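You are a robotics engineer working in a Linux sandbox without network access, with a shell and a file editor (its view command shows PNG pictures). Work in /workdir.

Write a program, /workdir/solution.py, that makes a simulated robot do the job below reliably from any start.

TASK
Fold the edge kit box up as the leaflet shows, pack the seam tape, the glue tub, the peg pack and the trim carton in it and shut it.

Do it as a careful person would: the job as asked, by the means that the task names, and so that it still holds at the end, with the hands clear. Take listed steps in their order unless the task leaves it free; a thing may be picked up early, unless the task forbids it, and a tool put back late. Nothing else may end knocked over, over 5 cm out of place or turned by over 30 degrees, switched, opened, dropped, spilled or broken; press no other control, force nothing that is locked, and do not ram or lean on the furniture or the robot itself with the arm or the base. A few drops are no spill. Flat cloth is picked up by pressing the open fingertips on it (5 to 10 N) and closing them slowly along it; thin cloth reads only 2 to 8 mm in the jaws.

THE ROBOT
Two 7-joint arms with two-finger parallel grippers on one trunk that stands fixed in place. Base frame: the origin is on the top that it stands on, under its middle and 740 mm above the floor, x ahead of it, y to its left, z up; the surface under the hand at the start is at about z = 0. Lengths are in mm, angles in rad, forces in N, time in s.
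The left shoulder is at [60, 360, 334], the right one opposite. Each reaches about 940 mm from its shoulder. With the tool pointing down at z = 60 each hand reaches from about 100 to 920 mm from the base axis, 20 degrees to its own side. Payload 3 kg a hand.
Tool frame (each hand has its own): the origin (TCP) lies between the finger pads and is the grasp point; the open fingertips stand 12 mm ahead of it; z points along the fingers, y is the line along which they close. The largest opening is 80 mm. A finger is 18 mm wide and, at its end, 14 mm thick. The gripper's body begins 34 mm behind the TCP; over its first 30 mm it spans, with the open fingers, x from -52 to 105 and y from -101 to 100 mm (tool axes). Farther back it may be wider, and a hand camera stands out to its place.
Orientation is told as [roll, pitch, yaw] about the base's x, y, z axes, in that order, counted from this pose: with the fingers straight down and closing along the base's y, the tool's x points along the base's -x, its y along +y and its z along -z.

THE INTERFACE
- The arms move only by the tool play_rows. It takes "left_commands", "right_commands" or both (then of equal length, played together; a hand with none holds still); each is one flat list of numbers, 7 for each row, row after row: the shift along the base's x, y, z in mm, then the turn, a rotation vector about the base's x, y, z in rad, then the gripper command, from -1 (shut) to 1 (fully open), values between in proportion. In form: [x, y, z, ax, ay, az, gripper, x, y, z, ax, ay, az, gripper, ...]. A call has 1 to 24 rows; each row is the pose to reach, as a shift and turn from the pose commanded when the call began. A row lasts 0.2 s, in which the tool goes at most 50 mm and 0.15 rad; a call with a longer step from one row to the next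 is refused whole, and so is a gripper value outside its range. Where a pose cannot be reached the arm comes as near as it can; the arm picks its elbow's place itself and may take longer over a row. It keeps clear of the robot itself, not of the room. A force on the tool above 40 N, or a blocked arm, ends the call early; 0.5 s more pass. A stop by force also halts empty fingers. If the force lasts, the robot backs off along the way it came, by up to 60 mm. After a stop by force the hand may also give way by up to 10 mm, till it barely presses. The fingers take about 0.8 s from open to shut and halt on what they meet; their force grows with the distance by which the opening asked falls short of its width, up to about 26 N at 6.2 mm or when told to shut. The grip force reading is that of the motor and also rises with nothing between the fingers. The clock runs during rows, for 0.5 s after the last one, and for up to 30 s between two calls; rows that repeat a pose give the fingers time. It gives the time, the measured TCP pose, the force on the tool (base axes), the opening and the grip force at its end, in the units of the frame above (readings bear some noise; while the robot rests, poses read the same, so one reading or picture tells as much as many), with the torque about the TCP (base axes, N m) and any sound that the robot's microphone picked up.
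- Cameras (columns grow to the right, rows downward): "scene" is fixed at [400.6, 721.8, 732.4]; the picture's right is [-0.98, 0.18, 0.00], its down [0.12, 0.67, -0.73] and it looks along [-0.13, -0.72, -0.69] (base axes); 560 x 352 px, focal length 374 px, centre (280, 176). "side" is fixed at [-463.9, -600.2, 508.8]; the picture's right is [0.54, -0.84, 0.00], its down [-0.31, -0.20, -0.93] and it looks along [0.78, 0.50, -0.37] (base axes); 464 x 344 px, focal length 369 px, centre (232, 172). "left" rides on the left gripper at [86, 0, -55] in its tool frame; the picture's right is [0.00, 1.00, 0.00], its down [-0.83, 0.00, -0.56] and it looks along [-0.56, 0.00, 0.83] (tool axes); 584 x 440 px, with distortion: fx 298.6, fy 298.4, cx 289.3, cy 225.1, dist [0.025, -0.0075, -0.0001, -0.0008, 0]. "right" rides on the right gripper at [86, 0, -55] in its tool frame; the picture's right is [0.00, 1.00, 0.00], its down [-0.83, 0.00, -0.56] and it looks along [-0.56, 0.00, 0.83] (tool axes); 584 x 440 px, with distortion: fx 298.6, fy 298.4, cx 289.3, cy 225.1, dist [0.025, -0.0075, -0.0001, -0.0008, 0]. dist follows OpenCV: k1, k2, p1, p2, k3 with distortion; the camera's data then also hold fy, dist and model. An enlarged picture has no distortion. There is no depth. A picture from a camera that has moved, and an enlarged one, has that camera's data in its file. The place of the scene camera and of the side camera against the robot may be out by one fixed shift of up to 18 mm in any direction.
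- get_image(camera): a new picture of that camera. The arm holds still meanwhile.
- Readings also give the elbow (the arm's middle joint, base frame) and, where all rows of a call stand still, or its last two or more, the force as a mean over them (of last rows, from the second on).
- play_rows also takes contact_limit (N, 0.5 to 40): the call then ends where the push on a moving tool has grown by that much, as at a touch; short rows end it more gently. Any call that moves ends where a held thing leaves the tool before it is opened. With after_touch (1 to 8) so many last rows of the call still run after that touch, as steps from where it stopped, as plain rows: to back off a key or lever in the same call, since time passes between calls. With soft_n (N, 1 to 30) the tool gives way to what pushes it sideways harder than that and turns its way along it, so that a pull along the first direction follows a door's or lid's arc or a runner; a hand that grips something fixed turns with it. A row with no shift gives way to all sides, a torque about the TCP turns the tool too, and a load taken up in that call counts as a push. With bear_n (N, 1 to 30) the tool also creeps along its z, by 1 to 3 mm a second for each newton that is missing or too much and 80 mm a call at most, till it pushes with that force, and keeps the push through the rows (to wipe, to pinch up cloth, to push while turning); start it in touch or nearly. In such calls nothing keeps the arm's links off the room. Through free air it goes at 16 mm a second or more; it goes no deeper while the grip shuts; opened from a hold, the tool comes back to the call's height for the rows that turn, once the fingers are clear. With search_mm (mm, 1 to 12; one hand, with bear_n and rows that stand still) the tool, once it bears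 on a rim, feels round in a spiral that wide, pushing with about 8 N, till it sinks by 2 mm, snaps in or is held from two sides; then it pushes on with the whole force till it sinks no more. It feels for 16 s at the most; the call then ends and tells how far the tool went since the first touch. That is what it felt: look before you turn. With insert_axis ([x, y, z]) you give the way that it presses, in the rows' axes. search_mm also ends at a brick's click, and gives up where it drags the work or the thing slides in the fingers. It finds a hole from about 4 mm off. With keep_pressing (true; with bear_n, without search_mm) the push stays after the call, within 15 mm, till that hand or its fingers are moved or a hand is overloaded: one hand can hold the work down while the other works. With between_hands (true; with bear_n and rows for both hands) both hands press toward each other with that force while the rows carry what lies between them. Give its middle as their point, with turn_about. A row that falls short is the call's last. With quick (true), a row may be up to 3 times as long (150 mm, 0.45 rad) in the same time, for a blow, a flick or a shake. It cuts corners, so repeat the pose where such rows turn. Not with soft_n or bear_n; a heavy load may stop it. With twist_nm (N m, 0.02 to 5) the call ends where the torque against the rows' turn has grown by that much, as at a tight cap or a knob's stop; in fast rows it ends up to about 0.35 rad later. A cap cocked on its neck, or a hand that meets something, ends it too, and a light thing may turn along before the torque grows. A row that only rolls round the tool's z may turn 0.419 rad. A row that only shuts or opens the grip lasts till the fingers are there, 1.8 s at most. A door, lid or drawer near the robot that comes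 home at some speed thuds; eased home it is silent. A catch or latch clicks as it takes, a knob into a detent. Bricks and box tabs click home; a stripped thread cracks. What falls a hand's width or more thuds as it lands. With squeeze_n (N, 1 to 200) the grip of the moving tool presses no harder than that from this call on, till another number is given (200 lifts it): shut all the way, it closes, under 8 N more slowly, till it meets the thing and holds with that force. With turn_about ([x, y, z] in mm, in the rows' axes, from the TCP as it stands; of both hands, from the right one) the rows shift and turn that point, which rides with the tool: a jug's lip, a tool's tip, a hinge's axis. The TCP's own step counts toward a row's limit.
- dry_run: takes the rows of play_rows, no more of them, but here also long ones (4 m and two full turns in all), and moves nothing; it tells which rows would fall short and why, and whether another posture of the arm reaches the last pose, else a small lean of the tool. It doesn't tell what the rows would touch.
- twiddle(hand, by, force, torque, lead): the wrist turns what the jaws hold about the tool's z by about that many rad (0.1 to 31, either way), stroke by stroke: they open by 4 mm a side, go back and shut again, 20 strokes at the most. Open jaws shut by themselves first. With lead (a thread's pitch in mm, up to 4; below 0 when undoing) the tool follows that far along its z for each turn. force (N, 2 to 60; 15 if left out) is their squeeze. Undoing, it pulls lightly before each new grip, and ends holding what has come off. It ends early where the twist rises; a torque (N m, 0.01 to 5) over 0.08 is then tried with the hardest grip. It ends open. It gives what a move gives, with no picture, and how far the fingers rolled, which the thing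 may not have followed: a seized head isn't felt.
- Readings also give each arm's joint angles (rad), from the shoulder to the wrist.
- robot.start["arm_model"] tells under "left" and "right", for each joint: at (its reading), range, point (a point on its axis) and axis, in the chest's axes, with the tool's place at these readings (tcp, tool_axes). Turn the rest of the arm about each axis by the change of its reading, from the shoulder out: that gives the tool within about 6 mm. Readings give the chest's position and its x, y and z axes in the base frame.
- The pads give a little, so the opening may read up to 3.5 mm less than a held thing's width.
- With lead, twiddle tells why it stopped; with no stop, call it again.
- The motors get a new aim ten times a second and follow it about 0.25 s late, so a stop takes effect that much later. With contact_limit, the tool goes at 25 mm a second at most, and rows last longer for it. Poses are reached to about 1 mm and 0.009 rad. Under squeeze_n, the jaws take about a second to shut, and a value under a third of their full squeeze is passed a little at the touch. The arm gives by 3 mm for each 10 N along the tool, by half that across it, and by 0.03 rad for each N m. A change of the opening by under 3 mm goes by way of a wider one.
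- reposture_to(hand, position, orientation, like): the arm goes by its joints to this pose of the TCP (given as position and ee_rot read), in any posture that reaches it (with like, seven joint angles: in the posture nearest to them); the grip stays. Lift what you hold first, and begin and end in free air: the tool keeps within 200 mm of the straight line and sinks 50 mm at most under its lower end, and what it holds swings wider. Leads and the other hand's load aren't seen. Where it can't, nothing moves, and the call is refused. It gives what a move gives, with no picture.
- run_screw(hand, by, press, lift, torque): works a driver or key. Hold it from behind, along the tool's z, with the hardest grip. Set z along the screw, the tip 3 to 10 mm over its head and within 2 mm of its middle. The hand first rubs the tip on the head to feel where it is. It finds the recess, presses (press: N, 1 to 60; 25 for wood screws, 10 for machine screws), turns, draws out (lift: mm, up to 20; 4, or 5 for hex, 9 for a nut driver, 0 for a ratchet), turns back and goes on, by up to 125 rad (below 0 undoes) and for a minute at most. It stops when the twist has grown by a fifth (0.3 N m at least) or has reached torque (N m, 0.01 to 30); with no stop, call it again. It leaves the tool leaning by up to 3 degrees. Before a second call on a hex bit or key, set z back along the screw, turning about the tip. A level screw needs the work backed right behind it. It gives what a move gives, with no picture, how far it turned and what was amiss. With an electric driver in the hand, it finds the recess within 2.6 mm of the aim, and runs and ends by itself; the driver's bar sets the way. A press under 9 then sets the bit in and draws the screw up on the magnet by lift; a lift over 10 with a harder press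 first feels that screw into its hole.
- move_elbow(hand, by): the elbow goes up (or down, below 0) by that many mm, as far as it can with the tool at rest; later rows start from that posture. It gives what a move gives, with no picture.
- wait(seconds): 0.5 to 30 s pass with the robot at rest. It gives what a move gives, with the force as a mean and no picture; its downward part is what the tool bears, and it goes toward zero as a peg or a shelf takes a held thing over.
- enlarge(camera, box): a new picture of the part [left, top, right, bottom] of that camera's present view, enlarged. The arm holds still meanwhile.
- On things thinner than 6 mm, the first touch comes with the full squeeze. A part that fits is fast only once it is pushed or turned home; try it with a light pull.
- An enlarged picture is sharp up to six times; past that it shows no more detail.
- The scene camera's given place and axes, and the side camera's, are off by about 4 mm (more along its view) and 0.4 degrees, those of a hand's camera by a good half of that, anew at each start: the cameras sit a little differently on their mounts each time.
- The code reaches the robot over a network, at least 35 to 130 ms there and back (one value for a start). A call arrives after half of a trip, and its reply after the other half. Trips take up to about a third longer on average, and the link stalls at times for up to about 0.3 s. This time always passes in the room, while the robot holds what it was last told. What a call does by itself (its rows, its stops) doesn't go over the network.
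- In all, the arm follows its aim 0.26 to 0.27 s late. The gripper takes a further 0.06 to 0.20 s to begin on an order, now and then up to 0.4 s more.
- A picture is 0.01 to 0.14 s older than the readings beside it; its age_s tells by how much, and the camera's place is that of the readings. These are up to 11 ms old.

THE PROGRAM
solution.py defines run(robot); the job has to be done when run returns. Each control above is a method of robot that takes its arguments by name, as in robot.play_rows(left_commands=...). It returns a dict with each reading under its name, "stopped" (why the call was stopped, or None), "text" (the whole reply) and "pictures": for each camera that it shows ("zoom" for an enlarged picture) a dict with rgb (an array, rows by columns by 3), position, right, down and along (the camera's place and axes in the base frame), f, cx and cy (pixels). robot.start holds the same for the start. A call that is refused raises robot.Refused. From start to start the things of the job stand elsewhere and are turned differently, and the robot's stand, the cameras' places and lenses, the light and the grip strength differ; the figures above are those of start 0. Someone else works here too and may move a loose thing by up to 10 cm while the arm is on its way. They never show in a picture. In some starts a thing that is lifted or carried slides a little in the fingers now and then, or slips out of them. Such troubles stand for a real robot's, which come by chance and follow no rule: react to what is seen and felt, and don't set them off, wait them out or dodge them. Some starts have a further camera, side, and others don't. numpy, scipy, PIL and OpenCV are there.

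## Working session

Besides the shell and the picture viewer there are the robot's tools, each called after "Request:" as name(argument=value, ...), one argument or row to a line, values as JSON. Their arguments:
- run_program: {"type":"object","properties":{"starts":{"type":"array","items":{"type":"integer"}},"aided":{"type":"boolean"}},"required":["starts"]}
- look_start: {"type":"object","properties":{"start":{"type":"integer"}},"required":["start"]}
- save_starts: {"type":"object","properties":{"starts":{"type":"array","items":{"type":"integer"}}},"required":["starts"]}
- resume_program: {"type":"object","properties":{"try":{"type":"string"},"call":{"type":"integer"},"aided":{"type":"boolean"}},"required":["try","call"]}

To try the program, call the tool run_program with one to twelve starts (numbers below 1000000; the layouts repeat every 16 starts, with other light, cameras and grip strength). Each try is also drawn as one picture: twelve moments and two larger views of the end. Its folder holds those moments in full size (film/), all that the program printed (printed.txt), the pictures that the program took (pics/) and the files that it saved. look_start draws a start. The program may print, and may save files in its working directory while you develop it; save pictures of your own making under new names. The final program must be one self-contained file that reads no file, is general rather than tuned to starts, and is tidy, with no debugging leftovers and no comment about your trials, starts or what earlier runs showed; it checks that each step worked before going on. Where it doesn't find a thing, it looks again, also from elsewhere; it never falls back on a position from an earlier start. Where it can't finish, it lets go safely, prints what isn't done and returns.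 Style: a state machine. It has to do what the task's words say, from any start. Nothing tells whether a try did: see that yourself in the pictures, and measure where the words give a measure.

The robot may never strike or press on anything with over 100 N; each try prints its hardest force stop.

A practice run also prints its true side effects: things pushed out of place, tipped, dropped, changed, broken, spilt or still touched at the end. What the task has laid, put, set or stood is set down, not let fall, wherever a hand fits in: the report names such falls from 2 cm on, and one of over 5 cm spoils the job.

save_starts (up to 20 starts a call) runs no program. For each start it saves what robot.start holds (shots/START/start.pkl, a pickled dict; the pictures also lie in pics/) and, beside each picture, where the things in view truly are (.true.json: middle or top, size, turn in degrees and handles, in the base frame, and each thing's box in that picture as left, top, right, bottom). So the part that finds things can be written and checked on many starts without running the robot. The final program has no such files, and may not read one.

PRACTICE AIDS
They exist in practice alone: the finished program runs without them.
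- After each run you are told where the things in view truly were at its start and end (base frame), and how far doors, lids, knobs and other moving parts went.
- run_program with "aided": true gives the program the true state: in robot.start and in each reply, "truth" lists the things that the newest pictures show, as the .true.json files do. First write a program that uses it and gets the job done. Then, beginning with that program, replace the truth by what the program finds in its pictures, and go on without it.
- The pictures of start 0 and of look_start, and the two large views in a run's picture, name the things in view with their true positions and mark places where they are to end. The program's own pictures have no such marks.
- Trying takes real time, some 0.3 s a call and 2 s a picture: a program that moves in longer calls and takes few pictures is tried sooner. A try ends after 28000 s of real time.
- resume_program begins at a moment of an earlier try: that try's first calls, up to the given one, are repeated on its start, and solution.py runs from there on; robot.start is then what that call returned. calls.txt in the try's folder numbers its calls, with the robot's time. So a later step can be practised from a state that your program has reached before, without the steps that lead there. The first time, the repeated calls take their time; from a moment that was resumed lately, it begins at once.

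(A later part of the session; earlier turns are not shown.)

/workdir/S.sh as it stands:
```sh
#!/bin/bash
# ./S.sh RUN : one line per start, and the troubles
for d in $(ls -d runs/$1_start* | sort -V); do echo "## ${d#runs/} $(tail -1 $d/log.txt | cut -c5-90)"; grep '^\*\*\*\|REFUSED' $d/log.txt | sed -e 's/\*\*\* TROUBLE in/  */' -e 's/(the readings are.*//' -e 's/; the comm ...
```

```bash
cd /workdir && ls && wc -l src/* && cat build.sh && ./S.sh 078
```

```text
G.sh
L.sh
L2.sh
Q.py
R.py
RL.sh
S.sh
V.sh
__pycache__
armsim.py
base.py
build.sh
dev.py
e.py
e1.py
e2.py
fake.py
fake2.py
fk.sh
kin.py
lib_img.py
mk.sh
mont.py
opt.py
pics
plan.py
runs
shots
solution.py
src
start0
steps.py
tmp
  220 src/10_geometry.py
  260 src/20_vision.py
  229 src/30_motion.py
  117 src/40_bench.py
  463 src/50_folding.py
  398 src/60_packing.py
   90 src/70_job.py
 1777 total
#!/bin/bash
# ./build.sh            -> final program
# ./build.sh dev [file] -> with the logging wrapper (and a further file of overrides)
cd /workdir; cat src/[1-7]*.py > solution.py
if [ "$1" = dev ]; then cat dev.py $2 >> solution.py; fi
python3 -m py_compile solution.py && wc -l solution.py
## 078_start208 END state=clear the table call 161 t250 real 305
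  * clear the table: a finger came down on something beside the glue tub
  * clear the table: stopped in row 6 (right hand): the held thing left the tool
  * clear the table: stopped in row 10 (right hand): the held thing left the tool
  * clear the table: stopped in row 14 (right hand): the held thing left the tool
## 078_start209 END state=None call 493 t1032 real 1518
## 078_start210 END state=None call 636 t1295 real 1818
  * clear the table: the glue tub is not between the fingers
  * roll and lock the front wall: the inner wall does not close up to the front wall
## 078_start211 END state=clear the table call 177 t276 real 332
  * clear the table: the peg pack is not between the fingers
  * clear the table: a pose is out of reach
  * clear the table: a pose is out of reach
  * clear the table: a pose is out of reach
## 078_start212 END state=None call 571 t1122 real 1659
## 078_start214 END state=None call 545 t1090 real 1558
## 078_start215 END state=None call 604 t1173 real 1609
  * clear the table: stopped in row 6 (right hand): the held thing left the tool
  * clear the table: stopped in row 10 (right hand): the held thing left the tool
  * pack the trim carton: stopped in row 14 (right hand): the held thing left the tool
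## 078_start216 END state=None call 614 t1250 real 1718
  * roll and lock the front wall: the inner wall does not close up to the front wall
## 078_start218 END state=None call 578 t1125 real 1611
  * turn in the left front ear: the box is not where it was
## 078_start220 END state=None call 629 t1236 real 1700
  * roll and lock the front wall: the inner wall does not close up to the front wall
  * pack the glue tub: stopped in row 9 (right hand): the held thing left the tool
## 078_start222 END state=shut the lid call 630 t1260 real 1828
  * pack the trim carton: stopped in row 9 (right hand): the held thing left the tool
  * shut the lid: stopped in row 3 (right hand): the force on the tool passed its limit at 40 N 
  * shut the lid: stopped in row 5 (left hand): the force on the tool passed its limit at 40 N 
  * shut the lid: stopped in row 5 (left hand): the force on the tool passed its limit at 41 N 
  * shut the lid: stopped in row 5 (left hand): the force on the tool passed its limit at 41 N 
## 078_start223 END state=None call 572 t1120 real 1635
  * clear the table: the seam tape is not between the fingers
```

```bash
cd /workdir && cat src/10_geometry.py src/30_motion.py
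```

```text
"""Fold the edge kit box, pack four things in it and shut it.

Lengths are in mm and angles in degrees. The box frame has its origin on the table under the middle of the
box's floor, with y toward the lid and z up.
"""
import math
import re
from collections import namedtuple
from contextlib import suppress
from functools import partial
from itertools import product

import cv2
import numpy as np
from scipy.spatial.transform import Rotation


class Trouble(Exception):
    """A step did not work."""


class OutOfReach(Trouble):
    """An arm did not get to a pose."""


# ---------------------------------------------------------------- geometry

HANDS = ('left', 'right')
SIDE = {'left': -1, 'right': 1}
OTHER = {'left': 'right', 'right': 'left'}
TOOL_DOWN = np.diag([-1.0, 1.0, -1.0])
DOWN = np.array([0.0, 0.0, -1.0])
TIP = 12.0            # the fingertips stand this far ahead of the TCP
FINGER_HALF = 8.5     # half the width of a fingertip
FINGER_THICK = 12.3
KNUCKLE = 26.0        # how thick a finger is at its root
FAR_EDGE = (-FINGER_HALF, 0.0, TIP)   # the fingertips' edge that faces away from the camera
CAMERA = np.array([86.0, 0.0, -55.0])
CAMERA_TILT = 34.0
HAND_POINTS = np.array([(x, y, z) for x in (-20, 20) for y in range(-102, 103, 34) for z in (-34, -100)]
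                       + [(x, y, z) for x in (-31, 31) for y in (-55, 0, 55) for z in (-44, -100)]
                       + [(x, y, z) for x in (-52, 75, 105) for y in (-18, 18) for z in (-43, -80)]
                       + [(x, y, z) for x in (-38, 38) for y in (-38, 38) for z in (-120, -170, -220)], float)
HAND_BALLS = np.array([(0, y, -67, 34) for y in range(-72, 73, 24)] + [(x, 0, -62, 22) for x in (-32, 55, 86)]
                      + [(0, 0, z, 46) for z in range(-215, -120, 30)] + [(0, y, -8, 18) for y in (-45, 0, 45)], float)

Pose = namedtuple('Pose', 'p R opening', defaults=[None])


def cos(angle):
    return math.cos(math.radians(angle))


def sin(angle):
    return math.sin(math.radians(angle))


def heading(angle):
    return np.array([cos(angle), sin(angle)])


def wrap(angle, middle=0.0, period=360.0):
    return (angle - middle + period / 2) % period - period / 2 + middle


def turn(axis, angle):
    return cv2.Rodrigues(np.asarray(axis, float) * math.radians(angle))[0]


def turn_z(angle):
    return turn((0, 0, 1), angle)


def rotvec(R):
    return Rotation.from_matrix(R).as_rotvec()


def yaw_of(R):
    return math.degrees(math.atan2(-R[1, 0], -R[0, 0]))


def moved(pose, shift, opening=None):
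    return Pose(pose.p + shift, pose.R, pose.opening if opening is None else opening)


def raised(pose, height, opening=None):
    return moved(pose, -height * DOWN, opening)


def backed_off(pose, distance):
    return moved(pose, -distance * pose.R[:, 2])


class Frame:
    """A place and a heading on the table."""

    def __init__(self, x=0.0, y=0.0, yaw=0.0):
        self.o, self.yaw, self.Q = np.array([x, y, 0.0]), yaw, turn_z(yaw)

    def point(self, p):
        return np.asarray(p, float) @ self.Q.T + self.o

    def local(self, p):
        return (np.asarray(p, float) - self.o) @ self.Q

    def child(self, x, y, yaw=0.0):
        return Frame(*self.point((x, y, 0))[:2], self.yaw + yaw)

    def tool(self, yaw, lean=0.0, toward=0.0):
        """Fingers down, turned by yaw, with the wrist leaning toward the given heading."""
        return self.Q @ turn((-sin(toward), cos(toward), 0), lean) @ turn_z(yaw) @ TOOL_DOWN

    def put(self, p, R, opening=None, at=(0.0, 0.0, TIP)):
        """The pose that brings the tool's point `at` to p."""
        return Pose(self.point(p) - R @ np.asarray(at, float), R, opening)


BASE = Frame()


def rectangle(x0, x1, y0, y1):
    return [(x0, y0), (x1, y0), (x1, y1), (x0, y1)]


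def circle(radius):
    return [radius * heading(angle) for angle in range(0, 360, 10)]


def box_panels():
    """name: (parent, a point of the hinge, the outward direction, the outline in the flat blank)"""
    wing = [(81.5, 136.5), (96, 142.5), (107, 153.5), (116.5, 169), (122.9, 183), (122.9, 260.5), (81.5, 277)]
    panels = {
        'floor': (None, None, None, rectangle(-86.5, 86.5, -81.5, 81.5)),
        'front wall': ('floor', (0, -81.5), (0, -1), rectangle(-86.5, 86.5, -130.5, -81.5)),
        'wall top': ('front wall', (0, -130.5), (0, -1), rectangle(-84, 84, -137.4, -130.5)),
        'inner wall': ('wall top', (0, -137.4), (0, -1), [(-81, -184.3), (81, -184.3), (83.7, -137.4), (-83.7, -137.4)]),
        'back wall': ('floor', (0, 81.5), (0, 1), rectangle(-86.5, 86.5, 81.5, 130.5)),
        'lid': ('back wall', (0, 130.5), (0, 1), rectangle(-81.5, 81.5, 130.5, 283.4)),
        'flap': ('lid', (0, 283.4), (0, 1), [(-77, 283.4), (77, 283.4), (65.3, 323.8), (-65.3, 323.8)]),
    }
    for side, s in (('left', -1), ('right', 1)):
        panels[side + ' tab'] = ('inner wall', (0, -184.3), (0, -1), rectangle(30 * s, 63 * s, -187.2, -184.3))
        panels[side + ' side'] = ('floor', (86.5 * s, 0), (s, 0), rectangle(86.5 * s, 135.5 * s, -78.5, 78.5))
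        panels[side + ' wing'] = ('lid', (81.5 * s, 0), (s, 0), [(s * x, y) for x, y in wing])
        for end, t, tip in (('front', -1, 138), ('back', 1, 134.5)):
            ear = [(89.5, 78.5), (133.6, 78.5), (133.6, tip - 20), (123.6, tip), (89.5, tip)]
            panels[f'{side} {end} ear'] = (side + ' side', (0, 78.5 * t), (0, t), [(s * x, t * y) for x, y in ear])
    return panels


PANELS = box_panels()
CARD = 3.0


def panel_frames(folds):
    """Each panel's turn and shift in the box frame, for the given fold angles."""
    frames = {}
    for name, (parent, hinge, out, _) in PANELS.items():
        if parent is None:
            frames[name] = (np.eye(3), np.zeros(3))
        else:
            pivot, Q = np.array([*hinge, CARD / 2]), turn((out[1], -out[0], 0), folds.get(name, 0.0))
            R, t = frames[parent]
            frames[name] = (R @ Q, t + R @ (pivot - Q @ pivot))
    return frames


def plates(box, folds):
    """The corners of every panel, on both its faces, in the base frame."""
    return [box.point(np.array([(x, y, z) for z in (0, CARD) for x, y in PANELS[name][3]]) @ R.T + t)
            for name, (R, t) in panel_frames(folds).items()]


def rim_samples(spacing=7.0):
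    """Points along every panel's rim: the panel's number, the point and the rim's direction."""
    rows = []
    for k, (_, _, _, outline) in enumerate(PANELS.values()):
        corners = np.array(outline, float)
        for a, b in zip(corners, np.roll(corners, -1, axis=0)):
            length = np.linalg.norm(b - a)
            n = int(length / spacing)
            rows += [(k, *(a + (b - a) * (i + 1) / (n + 1)), z, *(b - a) / length, 0)
                     for i in range(n) for z in (0, CARD)]
    rows = np.array(rows)
    return rows[:, 0].astype(int), rows[:, 1:4], rows[:, 4:]


RIM_PANEL, RIM_POINT, RIM_WAY = rim_samples()


def rims(box, folds):
    """The rim samples and their directions in the base frame."""
    R, t = (np.array(part)[RIM_PANEL] for part in zip(*panel_frames(folds).values()))
    return box.point(np.einsum('nij,nj->ni', R, RIM_POINT) + t), np.einsum('nij,nj->ni', R, RIM_WAY) @ box.Q.T


class Item(namedtuple('Item', 'name length width height hole colours berth slide')):
    """A thing to pack. It is set down at its berth in the box frame and then slid along x."""

    @property
    def round(self):
        return self.length == self.width

    def outline(self):
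        if self.round:
            return circle(self.width / 2)
        return rectangle(-self.length / 2, self.length / 2, -self.width / 2, self.width / 2)


ITEMS = (Item('seam tape', 54, 54, 19, 32, ((4, 12, 0.12),), (15, 46), 32),
         Item('glue tub', 50, 50, 23, 0, ((310, 35, 0.15),), (-24, 48), 0),
         Item('peg pack', 80, 40, 22, 0, ((183, 13, 0.2),), (3, -21), -53),
         Item('trim carton', 70, 45, 20, 0, ((45, 6, 0.36), (41, 12, 0.58)), (18, -23), 0))
LEAFLET = rectangle(-96, 96, -210, 210)


def footprint(item, place):
    return place.point([(x, y, 0) for x, y in item.outline()])


# ---------------------------------------------------------------- motion

SHOULDER = {'left': np.array([60.0, 360.0]), 'right': np.array([60.0, -360.0])}
HOME = {'left': Pose(np.array([310.0, 170.0, 260.0]), BASE.tool(-90), 80),
        'right': Pose(np.array([310.0, -170.0, 260.0]), BASE.tool(90), 80)}
ASIDE = {'left': Pose(np.array([400.0, 430.0, 330.0]), BASE.tool(-60), 80),
         'right': Pose(np.array([370.0, -560.0, 330.0]), BASE.tool(30), 80)}
SHOULDER_HEIGHT = 334
NEAREST_WRIST = 290   # the wrist gets no nearer than this to its own shoulder
CLEAR_HEIGHT = 90     # with its TCP this high a hand passes over the walls
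ROWS_PER_CALL = 24
FULL_SQUEEZE = 200


def wrist_yaw(hand, pose):
    """The tool's yaw, counted within the range that the wrist can turn through at that place."""
    x, y = pose.p[:2] - SHOULDER[hand]
    return wrap(yaw_of(pose.R), math.degrees(math.atan2(y, x)) + (45 if hand == 'right' else -45))


def wrist_place(hand, pose):
    return backed_off(pose, 215).p - (*SHOULDER[hand], SHOULDER_HEIGHT)


def shoulder_room(hand, *poses):
    """By how much the wrist, in the worst of the poses, is farther from its shoulder than it has to be."""
    return min(np.linalg.norm(wrist_place(hand, pose)) for pose in poses) - NEAREST_WRIST


def kept_off(hand, pose, room):
    """The pose, moved straight away from the shoulder if the wrist has less room than that."""
    x, y, z = wrist_place(hand, pose)
    lack = math.sqrt(max(0.0, (NEAREST_WRIST + room) ** 2 - z * z)) / math.hypot(x, y) - 1
    return moved(pose, max(0.0, lack) * np.array([x, y, 0.0]))


def route(hand, start, goal):
    """The way from one pose to another that leads round the shoulder and turns the wrist round its free side."""
    def features(pose):
        yaw = wrist_yaw(hand, pose)
        return [*pose.p, *rotvec(pose.R @ BASE.tool(yaw).T), yaw, min(15.0, shoulder_room(hand, pose))]

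    way = [kept_off(hand, Pose(f[:3], Rotation.from_rotvec(f[3:6]).as_matrix() @ BASE.tool(f[6])), f[7])
           for f in np.linspace(features(start), features(goal), 7)[1:-1]]
    return [raised(pose, 0, goal.opening) for pose in way] + [goal]


def hand_gap(a, b):
    """How far two hands, taken as clusters of balls, keep off each other."""
    centres, radii = [pose.p + HAND_BALLS[:, :3] @ pose.R.T for pose in (a, b)], HAND_BALLS[:, 3]
    return (np.linalg.norm(centres[0][:, None] - centres[1], axis=2) - radii[:, None] - radii).min()


def same(a, b):
    return np.linalg.norm(a.p - b.p) < 3 and np.linalg.norm(a.R - b.R) < 0.03 and b.opening in (None, a.opening)


class Arms:
    """Plays paths of poses and keeps track of the pose that each hand was last told to take."""

    def __init__(self, robot):
        self.robot, self.reply = robot, robot.start
        self.aim = {hand: self.pose(hand) for hand in HANDS}

    def call(self, control, **arguments):
        try:
            return getattr(self.robot, control)(**arguments)
        except self.robot.Refused as refusal:
            raise Trouble(f'{control} was refused: {refusal}') from None

    def pose(self, hand):
        R = Rotation.from_euler('xyz', self.reply[hand + '_ee_rot']).as_matrix() @ TOOL_DOWN
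        return Pose(np.array(self.reply[hand + '_position'], float), R, self.width(hand))

    def tip(self, hand):
        pose = self.pose(hand)
        return pose.p + TIP * pose.R[:, 2]

    def width(self, hand):
        return self.reply[hand + '_grip_width']

    def force(self, hand):
        return np.array(self.reply.get(hand + '_mean force', self.reply[hand + '_force']), float)

    def sync(self, hand):
        self.aim[hand] = self.pose(hand)._replace(opening=self.aim[hand].opening)

    def keys(self, hand, path):
        """The present aim and the path, with the opening filled in where a pose leaves it as it is."""
        keys = [self.aim[hand]]
        for pose in path:
            keys.append(pose if pose.opening is not None else pose._replace(opening=keys[-1].opening))
        return keys

    def rows(self, hand, path, step, spin):
        """Poses along the path, at most `step` mm and `spin` degrees apart, and closer at both ends."""
        keys = self.keys(hand, path)
        legs = [(b.p - a.p, rotvec(b.R @ a.R.T)) for a, b in zip(keys, keys[1:])]
        spans = [max(np.linalg.norm(shift) / step, math.degrees(np.linalg.norm(twist)) / spin) for shift, twist in legs]
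        spans = [span if span > 1e-6 else 1.0 for span in spans]
        ends, slowest = np.cumsum(spans), min(1.0, 5 / step)
        rows, done, pace = [], 0.0, 0.0
        while done < ends[-1] - 1e-6:
            pace = min(1.0, pace + max(slowest, 0.34), max(slowest, 0.4 * (ends[-1] - done)))
            done = min(ends[-1], done + pace)
            k = int(np.searchsorted(ends, done - 1e-9))
            part = 1 - (ends[k] - done) / spans[k]
            R = Rotation.from_rotvec(part * legs[k][1]).as_matrix() @ keys[k].R
            rows.append(Pose(keys[k].p + part * legs[k][0], R, keys[k + 1].opening))
        return rows

    def commands(self, hand, rows):
        aim = self.aim[hand]
        return [float(value) for row in rows
                for value in (*(row.p - aim.p), *rotvec(row.R @ aim.R.T), np.clip(row.opening / 40 - 1, -1, 1))]

    def play(self, paths, step=35.0, spin=7.5, carrying=False, **options):
        """Follow a path with one hand or both. Tells whether a touch ended the move; other stops are trouble.

        Card that slides out from between the fingers matters only when the hand is carrying it.
        """
        paths = {hand: self.rows(hand, path, step, spin) for hand, path in paths.items()}
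        length = max(map(len, paths.values()))
        for done in range(0, length, ROWS_PER_CALL):
            numbers = range(done, min(length, done + ROWS_PER_CALL))
            batch = {hand: [rows[min(k, len(rows) - 1)] for k in numbers] for hand, rows in paths.items()}
            self.reply = self.call('play_rows', **options,
                                   **{hand + '_commands': self.commands(hand, rows) for hand, rows in batch.items()})
            stop, short = self.reply['stopped'], 'out of reach' in self.reply['text']
            for hand, rows in batch.items():
                self.aim[hand] = rows[-1]
                astray = np.linalg.norm(self.pose(hand).p - rows[-1].p) > 2.5 > np.linalg.norm(self.force(hand))
                if stop or short or astray or 'bear_n' in options:
                    self.sync(hand)
            if stop and 'as much as was asked' in stop:
                return True
            if short or stop and 'arm near the' in stop:
                raise OutOfReach('a pose is out of reach')
            if stop and (carrying or 'left the tool' not in stop):
                raise Trouble(stop)
            if stop:
                row = re.search(r'row (\d+)', stop)
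                done += int(row.group(1)) - 1 if row else len(numbers)
                rest = {hand: rows[done:] or rows[-1:] for hand, rows in paths.items()}
                return self.play(rest, step, spin, **options)
        return False

    def move(self, hand, *path, **options):
        return self.play({hand: path}, **options)

    def shift(self, hand, by, **options):
        return self.move(hand, moved(self.aim[hand], by), **options)

    def stay(self, hand, rows, opening=None, **options):
        self.move(hand, *[raised(self.aim[hand], 0, opening)] * rows, step=1, **options)

    def shut(self, hand):
        self.stay(hand, 1, 0, squeeze_n=FULL_SQUEEZE)

    def feel(self, hand, goal, force, step):
        """Go toward the goal. Tells whether something is in the way, which has to stop the hand twice at one place."""
        stops = []
        while self.move(hand, goal, contact_limit=force, step=step):
            stops.append(self.pose(hand).p)
            if len(stops) > 1 and np.linalg.norm(stops[-1] - stops[-2]) < 2.5:
                return True
        return False

    def settle(self, hand, pose, step):
        """Go to a pose in free air and take out what the arm misses it by."""
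        self.move(hand, pose, step=step)
        for _ in range(2):
            if np.linalg.norm(self.pose(hand).p - pose.p) > 0.25:
                self.sync(hand)
                self.move(hand, pose, step=2)

    def bear(self, hand, force, rows, **options):
        self.stay(hand, rows, bear_n=force, insert_axis=DOWN.tolist(), **options)

    def wait(self, seconds):
        self.reply = self.call('wait', seconds=seconds)

    def reaches(self, hand, path):
        reply = self.call('dry_run', **{hand + '_commands': self.commands(hand, self.keys(hand, path)[1:])})
        return f'{hand} hand would fall short' not in reply

    def roam(self, paths, step):
        """Follow paths through free air, unless the hands would meet on them."""
        ways = [self.rows(hand, paths.get(hand, [self.aim[hand]]), step, 7.5) for hand in HANDS]
        gaps = [hand_gap(*(way[min(k, len(way) - 1)] for way in ways)) for k in range(max(map(len, ways)))]
        if min(gaps) < min(3, gaps[0] - 2):
            raise OutOfReach('the hands would meet')
        if paths:
            self.play(paths, step)

    def rise(self, height, hands=HANDS):
        """Up, till the TCP is at least that high."""
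        paths = {}
        for hand in hands:
            self.sync(hand)
            lack = height - self.aim[hand].p[2]
            if lack > 1:
                paths[hand] = [kept_off(hand, raised(self.aim[hand], lack * k / 3), 0) for k in (1, 2, 3)]
        self.roam(paths, 20)

    def travel(self, **goals):
        goals = {hand: goal for hand, goal in goals.items() if not same(self.aim[hand], goal)}
        self.roam({hand: route(hand, self.aim[hand], goal) for hand, goal in goals.items()}, 35)

    def home(self, hands=HANDS):
        """The hands high over the work, with the elbows in their plain posture."""
        for group in [hands] + [[hand] for hand in hands] * 2:
            with suppress(OutOfReach):
                self.rise(120, group)
            with suppress(OutOfReach):
                self.travel(**{hand: HOME[hand] for hand in group if self.aim[hand].p[2] > CLEAR_HEIGHT})
        for hand in hands:
            joints = self.reply[hand + '_joint angles']
            if abs(joints[2]) > 0.05 or abs(joints[4]) > 0.08 or not same(self.aim[hand], HOME[hand]):
                if self.aim[hand].p[2] < CLEAR_HEIGHT:
                    raise OutOfReach(f'the {hand} hand does not get clear of the work')
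                x, y = HOME[hand].p[:2] - SHOULDER[hand]
                bearing = SIDE[hand] * math.atan2(y, x)
                self.reply = self.call('reposture_to', hand=hand, position=HOME[hand].p.tolist(),
                                       orientation=[0.0, 0.0, SIDE[hand] * math.pi / 2],
                                       like=[bearing, -0.3, 0.0, 2.6, 0.0, 0.8, bearing - math.pi / 2])
            self.sync(hand)
```

```bash
cd /workdir && cat src/40_bench.py src/70_job.py
```

```text
# ---------------------------------------------------------------- what the cameras have shown

TRAY = {name: 90.0 for name in ('left side', 'right side', 'left front ear', 'right front ear',
                                'front wall', 'wall top', 'inner wall')}

# The robot's mast and the feet of its arms, as upright cylinders: x, y, radius and height.
ROBOT_FEET = ([(0, 0, 55, 80), (30, 0, 42, 122), (-75, 0, 42, 122), (-15, 0, 30, 200), (-45, 0, 32, 300), (-70, 0, 32, 400)]
              + [(x, y, *size) for y in (-360, 360) for x, *size in ((60, 78, 100), (60, 66, 400), (-15, 92, 100))])


def camera_over(x, y, z):
    """The pose in which the hand's camera looks straight down from that place."""
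    return BASE.put((x, y, z), BASE.tool(0, CAMERA_TILT, 0), 80, CAMERA)


class Bench:
    """Looks at the table and keeps what is known of the box, the items and their surroundings."""

    def __init__(self, arms):
        self.arms = arms
        self.seats = {hand: np.zeros(6) for hand in HANDS}
        self.casts = {hand: [] for hand in HANDS}
        self.box, self.folds = None, {}
        self.hoped = {}         # the fold angles that the present step should leave
        self.settled = set()    # the folds that are done and no longer measured
        self.places, self.bare, self.leaflet, self.wall = {}, None, None, None
        self.tours = 0

    def view(self, hand):
        picture = self.arms.call('get_image', camera=hand)['pictures'][hand]
        if self.arms.width(hand) > 78 and len(self.casts[hand]) < 4:
            self.casts[hand].append(colour_cast(picture))
        return View(picture, self.seats[hand], np.median(self.casts[hand], 0))

    def views(self):
        return [self.view(hand) for hand in HANDS]

    def tour(self):
        """Pictures of the whole table, taken from other places each time."""
        dx, dy = ((0, 0), (30, -110), (-20, -50))[self.tours % 3]
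        self.tours += 1
        self.arms.rise(320)
        stations = ((BASE.put((400, 150 + dy, 318), TOOL_DOWN, 80), BASE.put((400, -280 + dy, 318), TOOL_DOWN, 80)),
                    (camera_over(260 + dx, 20 + dy, 450), camera_over(260 + dx, -330 + 2 * dy, 450)),
                    (camera_over(260 + dx, 310, 420), camera_over(260 + dx, -30, 420)))
        views = []
        for left, right in stations:
            self.arms.travel(left=left, right=right)
            views += self.views()
        self.arms.home()
        return views + self.views()

    def survey(self):
        """Find the flat blank, by which the cameras are set right, and all that stands round it."""
        views = self.tour()
        fit = fit_box(views, *align_box(views, search_box(views, {}), {})[1:], seats=list(self.seats.values()))
        if fit.matched < 500 or fit.share < 0.8:
            raise Trouble('the flat box is not found')
        self.box, self.bare = fit.box, bare_table(views, fit.box, {})
        self.leaflet = search_leaflet(self.bare)
        self.wall = TABLE.places()[self.bare.sum(1) > 40, 0, 0].max()
        self.find_items(views, ITEMS)
        spots = TABLE.draw(*(footprint(item, place) for item, place in self.places.items()))
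        self.bare |= TABLE.grow(spots, 25)

    def find_items(self, views, items):
        for item in items:
            score, place = search_item(views, item, TABLE.draw(*plates(self.box, self.folds)))
            if score > 0.85:
                self.places[item] = place
            elif not self.is_boxed(item):
                raise Trouble(f'the {item.name} is not found')

    def is_boxed(self, item):
        return self.angle('front wall') > 80 and np.abs(self.box.local(self.places[item].o)).max() < 80

    def find_box(self, views):
        """Find the box again, with its folds as they were or as the last step should have left them."""
        before = {**dict.fromkeys(self.hoped, 0.0), **self.folds}
        guesses = [{**before, **self.hoped}] + [before] * bool(self.hoped)
        free = [name for name in before if name not in self.settled and not name.endswith('ear')]
        for start in (lambda folds: self.box, lambda folds: search_box(views, folds)):
            _, box, folds = max((align_box(views, start(folds), folds, free) for folds in guesses), key=lambda a: a[0])
            fit = fit_box(views, box, folds, free)
            if fit.matched > 40 and fit.share > 0.7:
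                self.box, self.folds, self.hoped = fit.box, fit.folds, {}
                return True
        return False

    def look(self):
        """Take the hands out of the way and see where and how the box stands."""
        self.arms.home()
        if not (self.find_box(self.views()) or self.find_box(self.tour())):
            raise Trouble('the box is not found')

    def glance(self):
        """See where the box stands without moving the hands."""
        if not self.find_box(self.views()):
            raise Trouble('the box is not where it was')

    def angle(self, name):
        return self.folds.get(name, 0.0)

    def expect(self, name, low, high):
        if not low <= self.angle(name) <= high:
            raise Trouble(f'the {name} stands at {self.angle(name):.0f} degrees')

    def clearance(self, pose):
        """How far a hand in that pose keeps off the leaflet, the wall behind the table and the robot's feet."""
        points = pose.p + HAND_POINTS @ pose.R.T
        x, y, z = self.leaflet.local(points).T
        gaps = [np.maximum(np.abs(y) - 210, np.abs(x) - 96 * (1 - z / 265)) - 2, self.wall - points[:, 0] - 5]
        gaps += [np.maximum(np.linalg.norm(points[:, :2] - centre, axis=1) - radius, points[:, 2] - height)
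                 for *centre, radius, height in ROBOT_FEET]
        return np.min(gaps)


# ---------------------------------------------------------------- the state machine

TRIES = 6


class Job:
    """Runs the states in turn. A state acts, checks what it did and raises Trouble if that is not right."""

    def __init__(self, robot):
        self.arms = Arms(robot)
        self.bench = Bench(self.arms)
        self.folder, self.packer = folder, packer = Folder(self.arms, self.bench), Packer(self.arms, self.bench)
        self.states = {
            'find everything': self.bench.survey,
            'clear the table': packer.clear_table,
            'fold up the left side': partial(folder.fold_side, 'left'),
            'fold up the right side': partial(folder.fold_side, 'right'),
            'turn in the right front ear': partial(folder.fold_front_ear, 'right'),
            'turn in the left front ear': partial(folder.fold_front_ear, 'left'),
            'roll and lock the front wall': folder.fold_front,
            'turn in the back ears': folder.fold_back_ears,
            'crease the flap': folder.fold_flap,
            'crease the left wing': partial(folder.fold_wing, 'left'),
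            'crease the right wing': partial(folder.fold_wing, 'right'),
            'lift the lid': folder.lift_lid,
            'raise the back wall': folder.raise_back_wall,
            **{'pack the ' + item.name: partial(self.pack, item) for item in ITEMS},
            'shut the lid': folder.shut_lid,
        }
        self.state = next(iter(self.states))

    def pack(self, item):
        self.folder.bring(PACK_AT)
        self.packer.pack(item)

    def let_go(self):
        """Set down what is held, open the fingers and draw the hands back."""
        arms = self.arms
        with suppress(OutOfReach):
            self.packer.put_aside()
        for hand in HANDS:
            arms.sync(hand)
            if arms.aim[hand].opening == 0 and arms.width(hand) > 0.8:
                with suppress(OutOfReach):
                    arms.stay(hand, 3, min(80, arms.width(hand) + 20))
        for hand in HANDS:
            if arms.tip(hand)[2] < 170:
                clear = raised(arms.aim[hand], 12)
                with suppress(OutOfReach):
                    arms.roam({hand: [clear, kept_off(hand, backed_off(clear, 30), 0)]}, 8)
        arms.home()

    def recover(self):
        self.let_go()
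        if self.state == 'find everything':
            return
        if self.state.startswith(('clear', 'pack')):
            self.bench.find_items(self.bench.tour(), [item for item in ITEMS if item not in self.packer.packed])
        self.bench.look()

    def remaining(self):
        names = list(self.states)
        return names[names.index(self.state):]

    def run(self):
        failures = 0
        while self.state:
            try:
                if failures:
                    self.recover()
                self.states[self.state]()
            except Trouble as trouble:
                failures += 1
                print(f'Could not {self.state}: {trouble}.')
                if failures == TRIES:
                    return self.give_up()
            else:
                self.state, failures = next(iter(self.remaining()[1:]), None), 0
        print('The box is folded, packed and shut.')

    def give_up(self):
        try:
            self.let_go()
        except Trouble as trouble:
            print(f'Could not draw the hands back: {trouble}.')
        print('Not done: ' + ', '.join(self.remaining()) + '.')


def run(robot):
    Job(robot).run()
```

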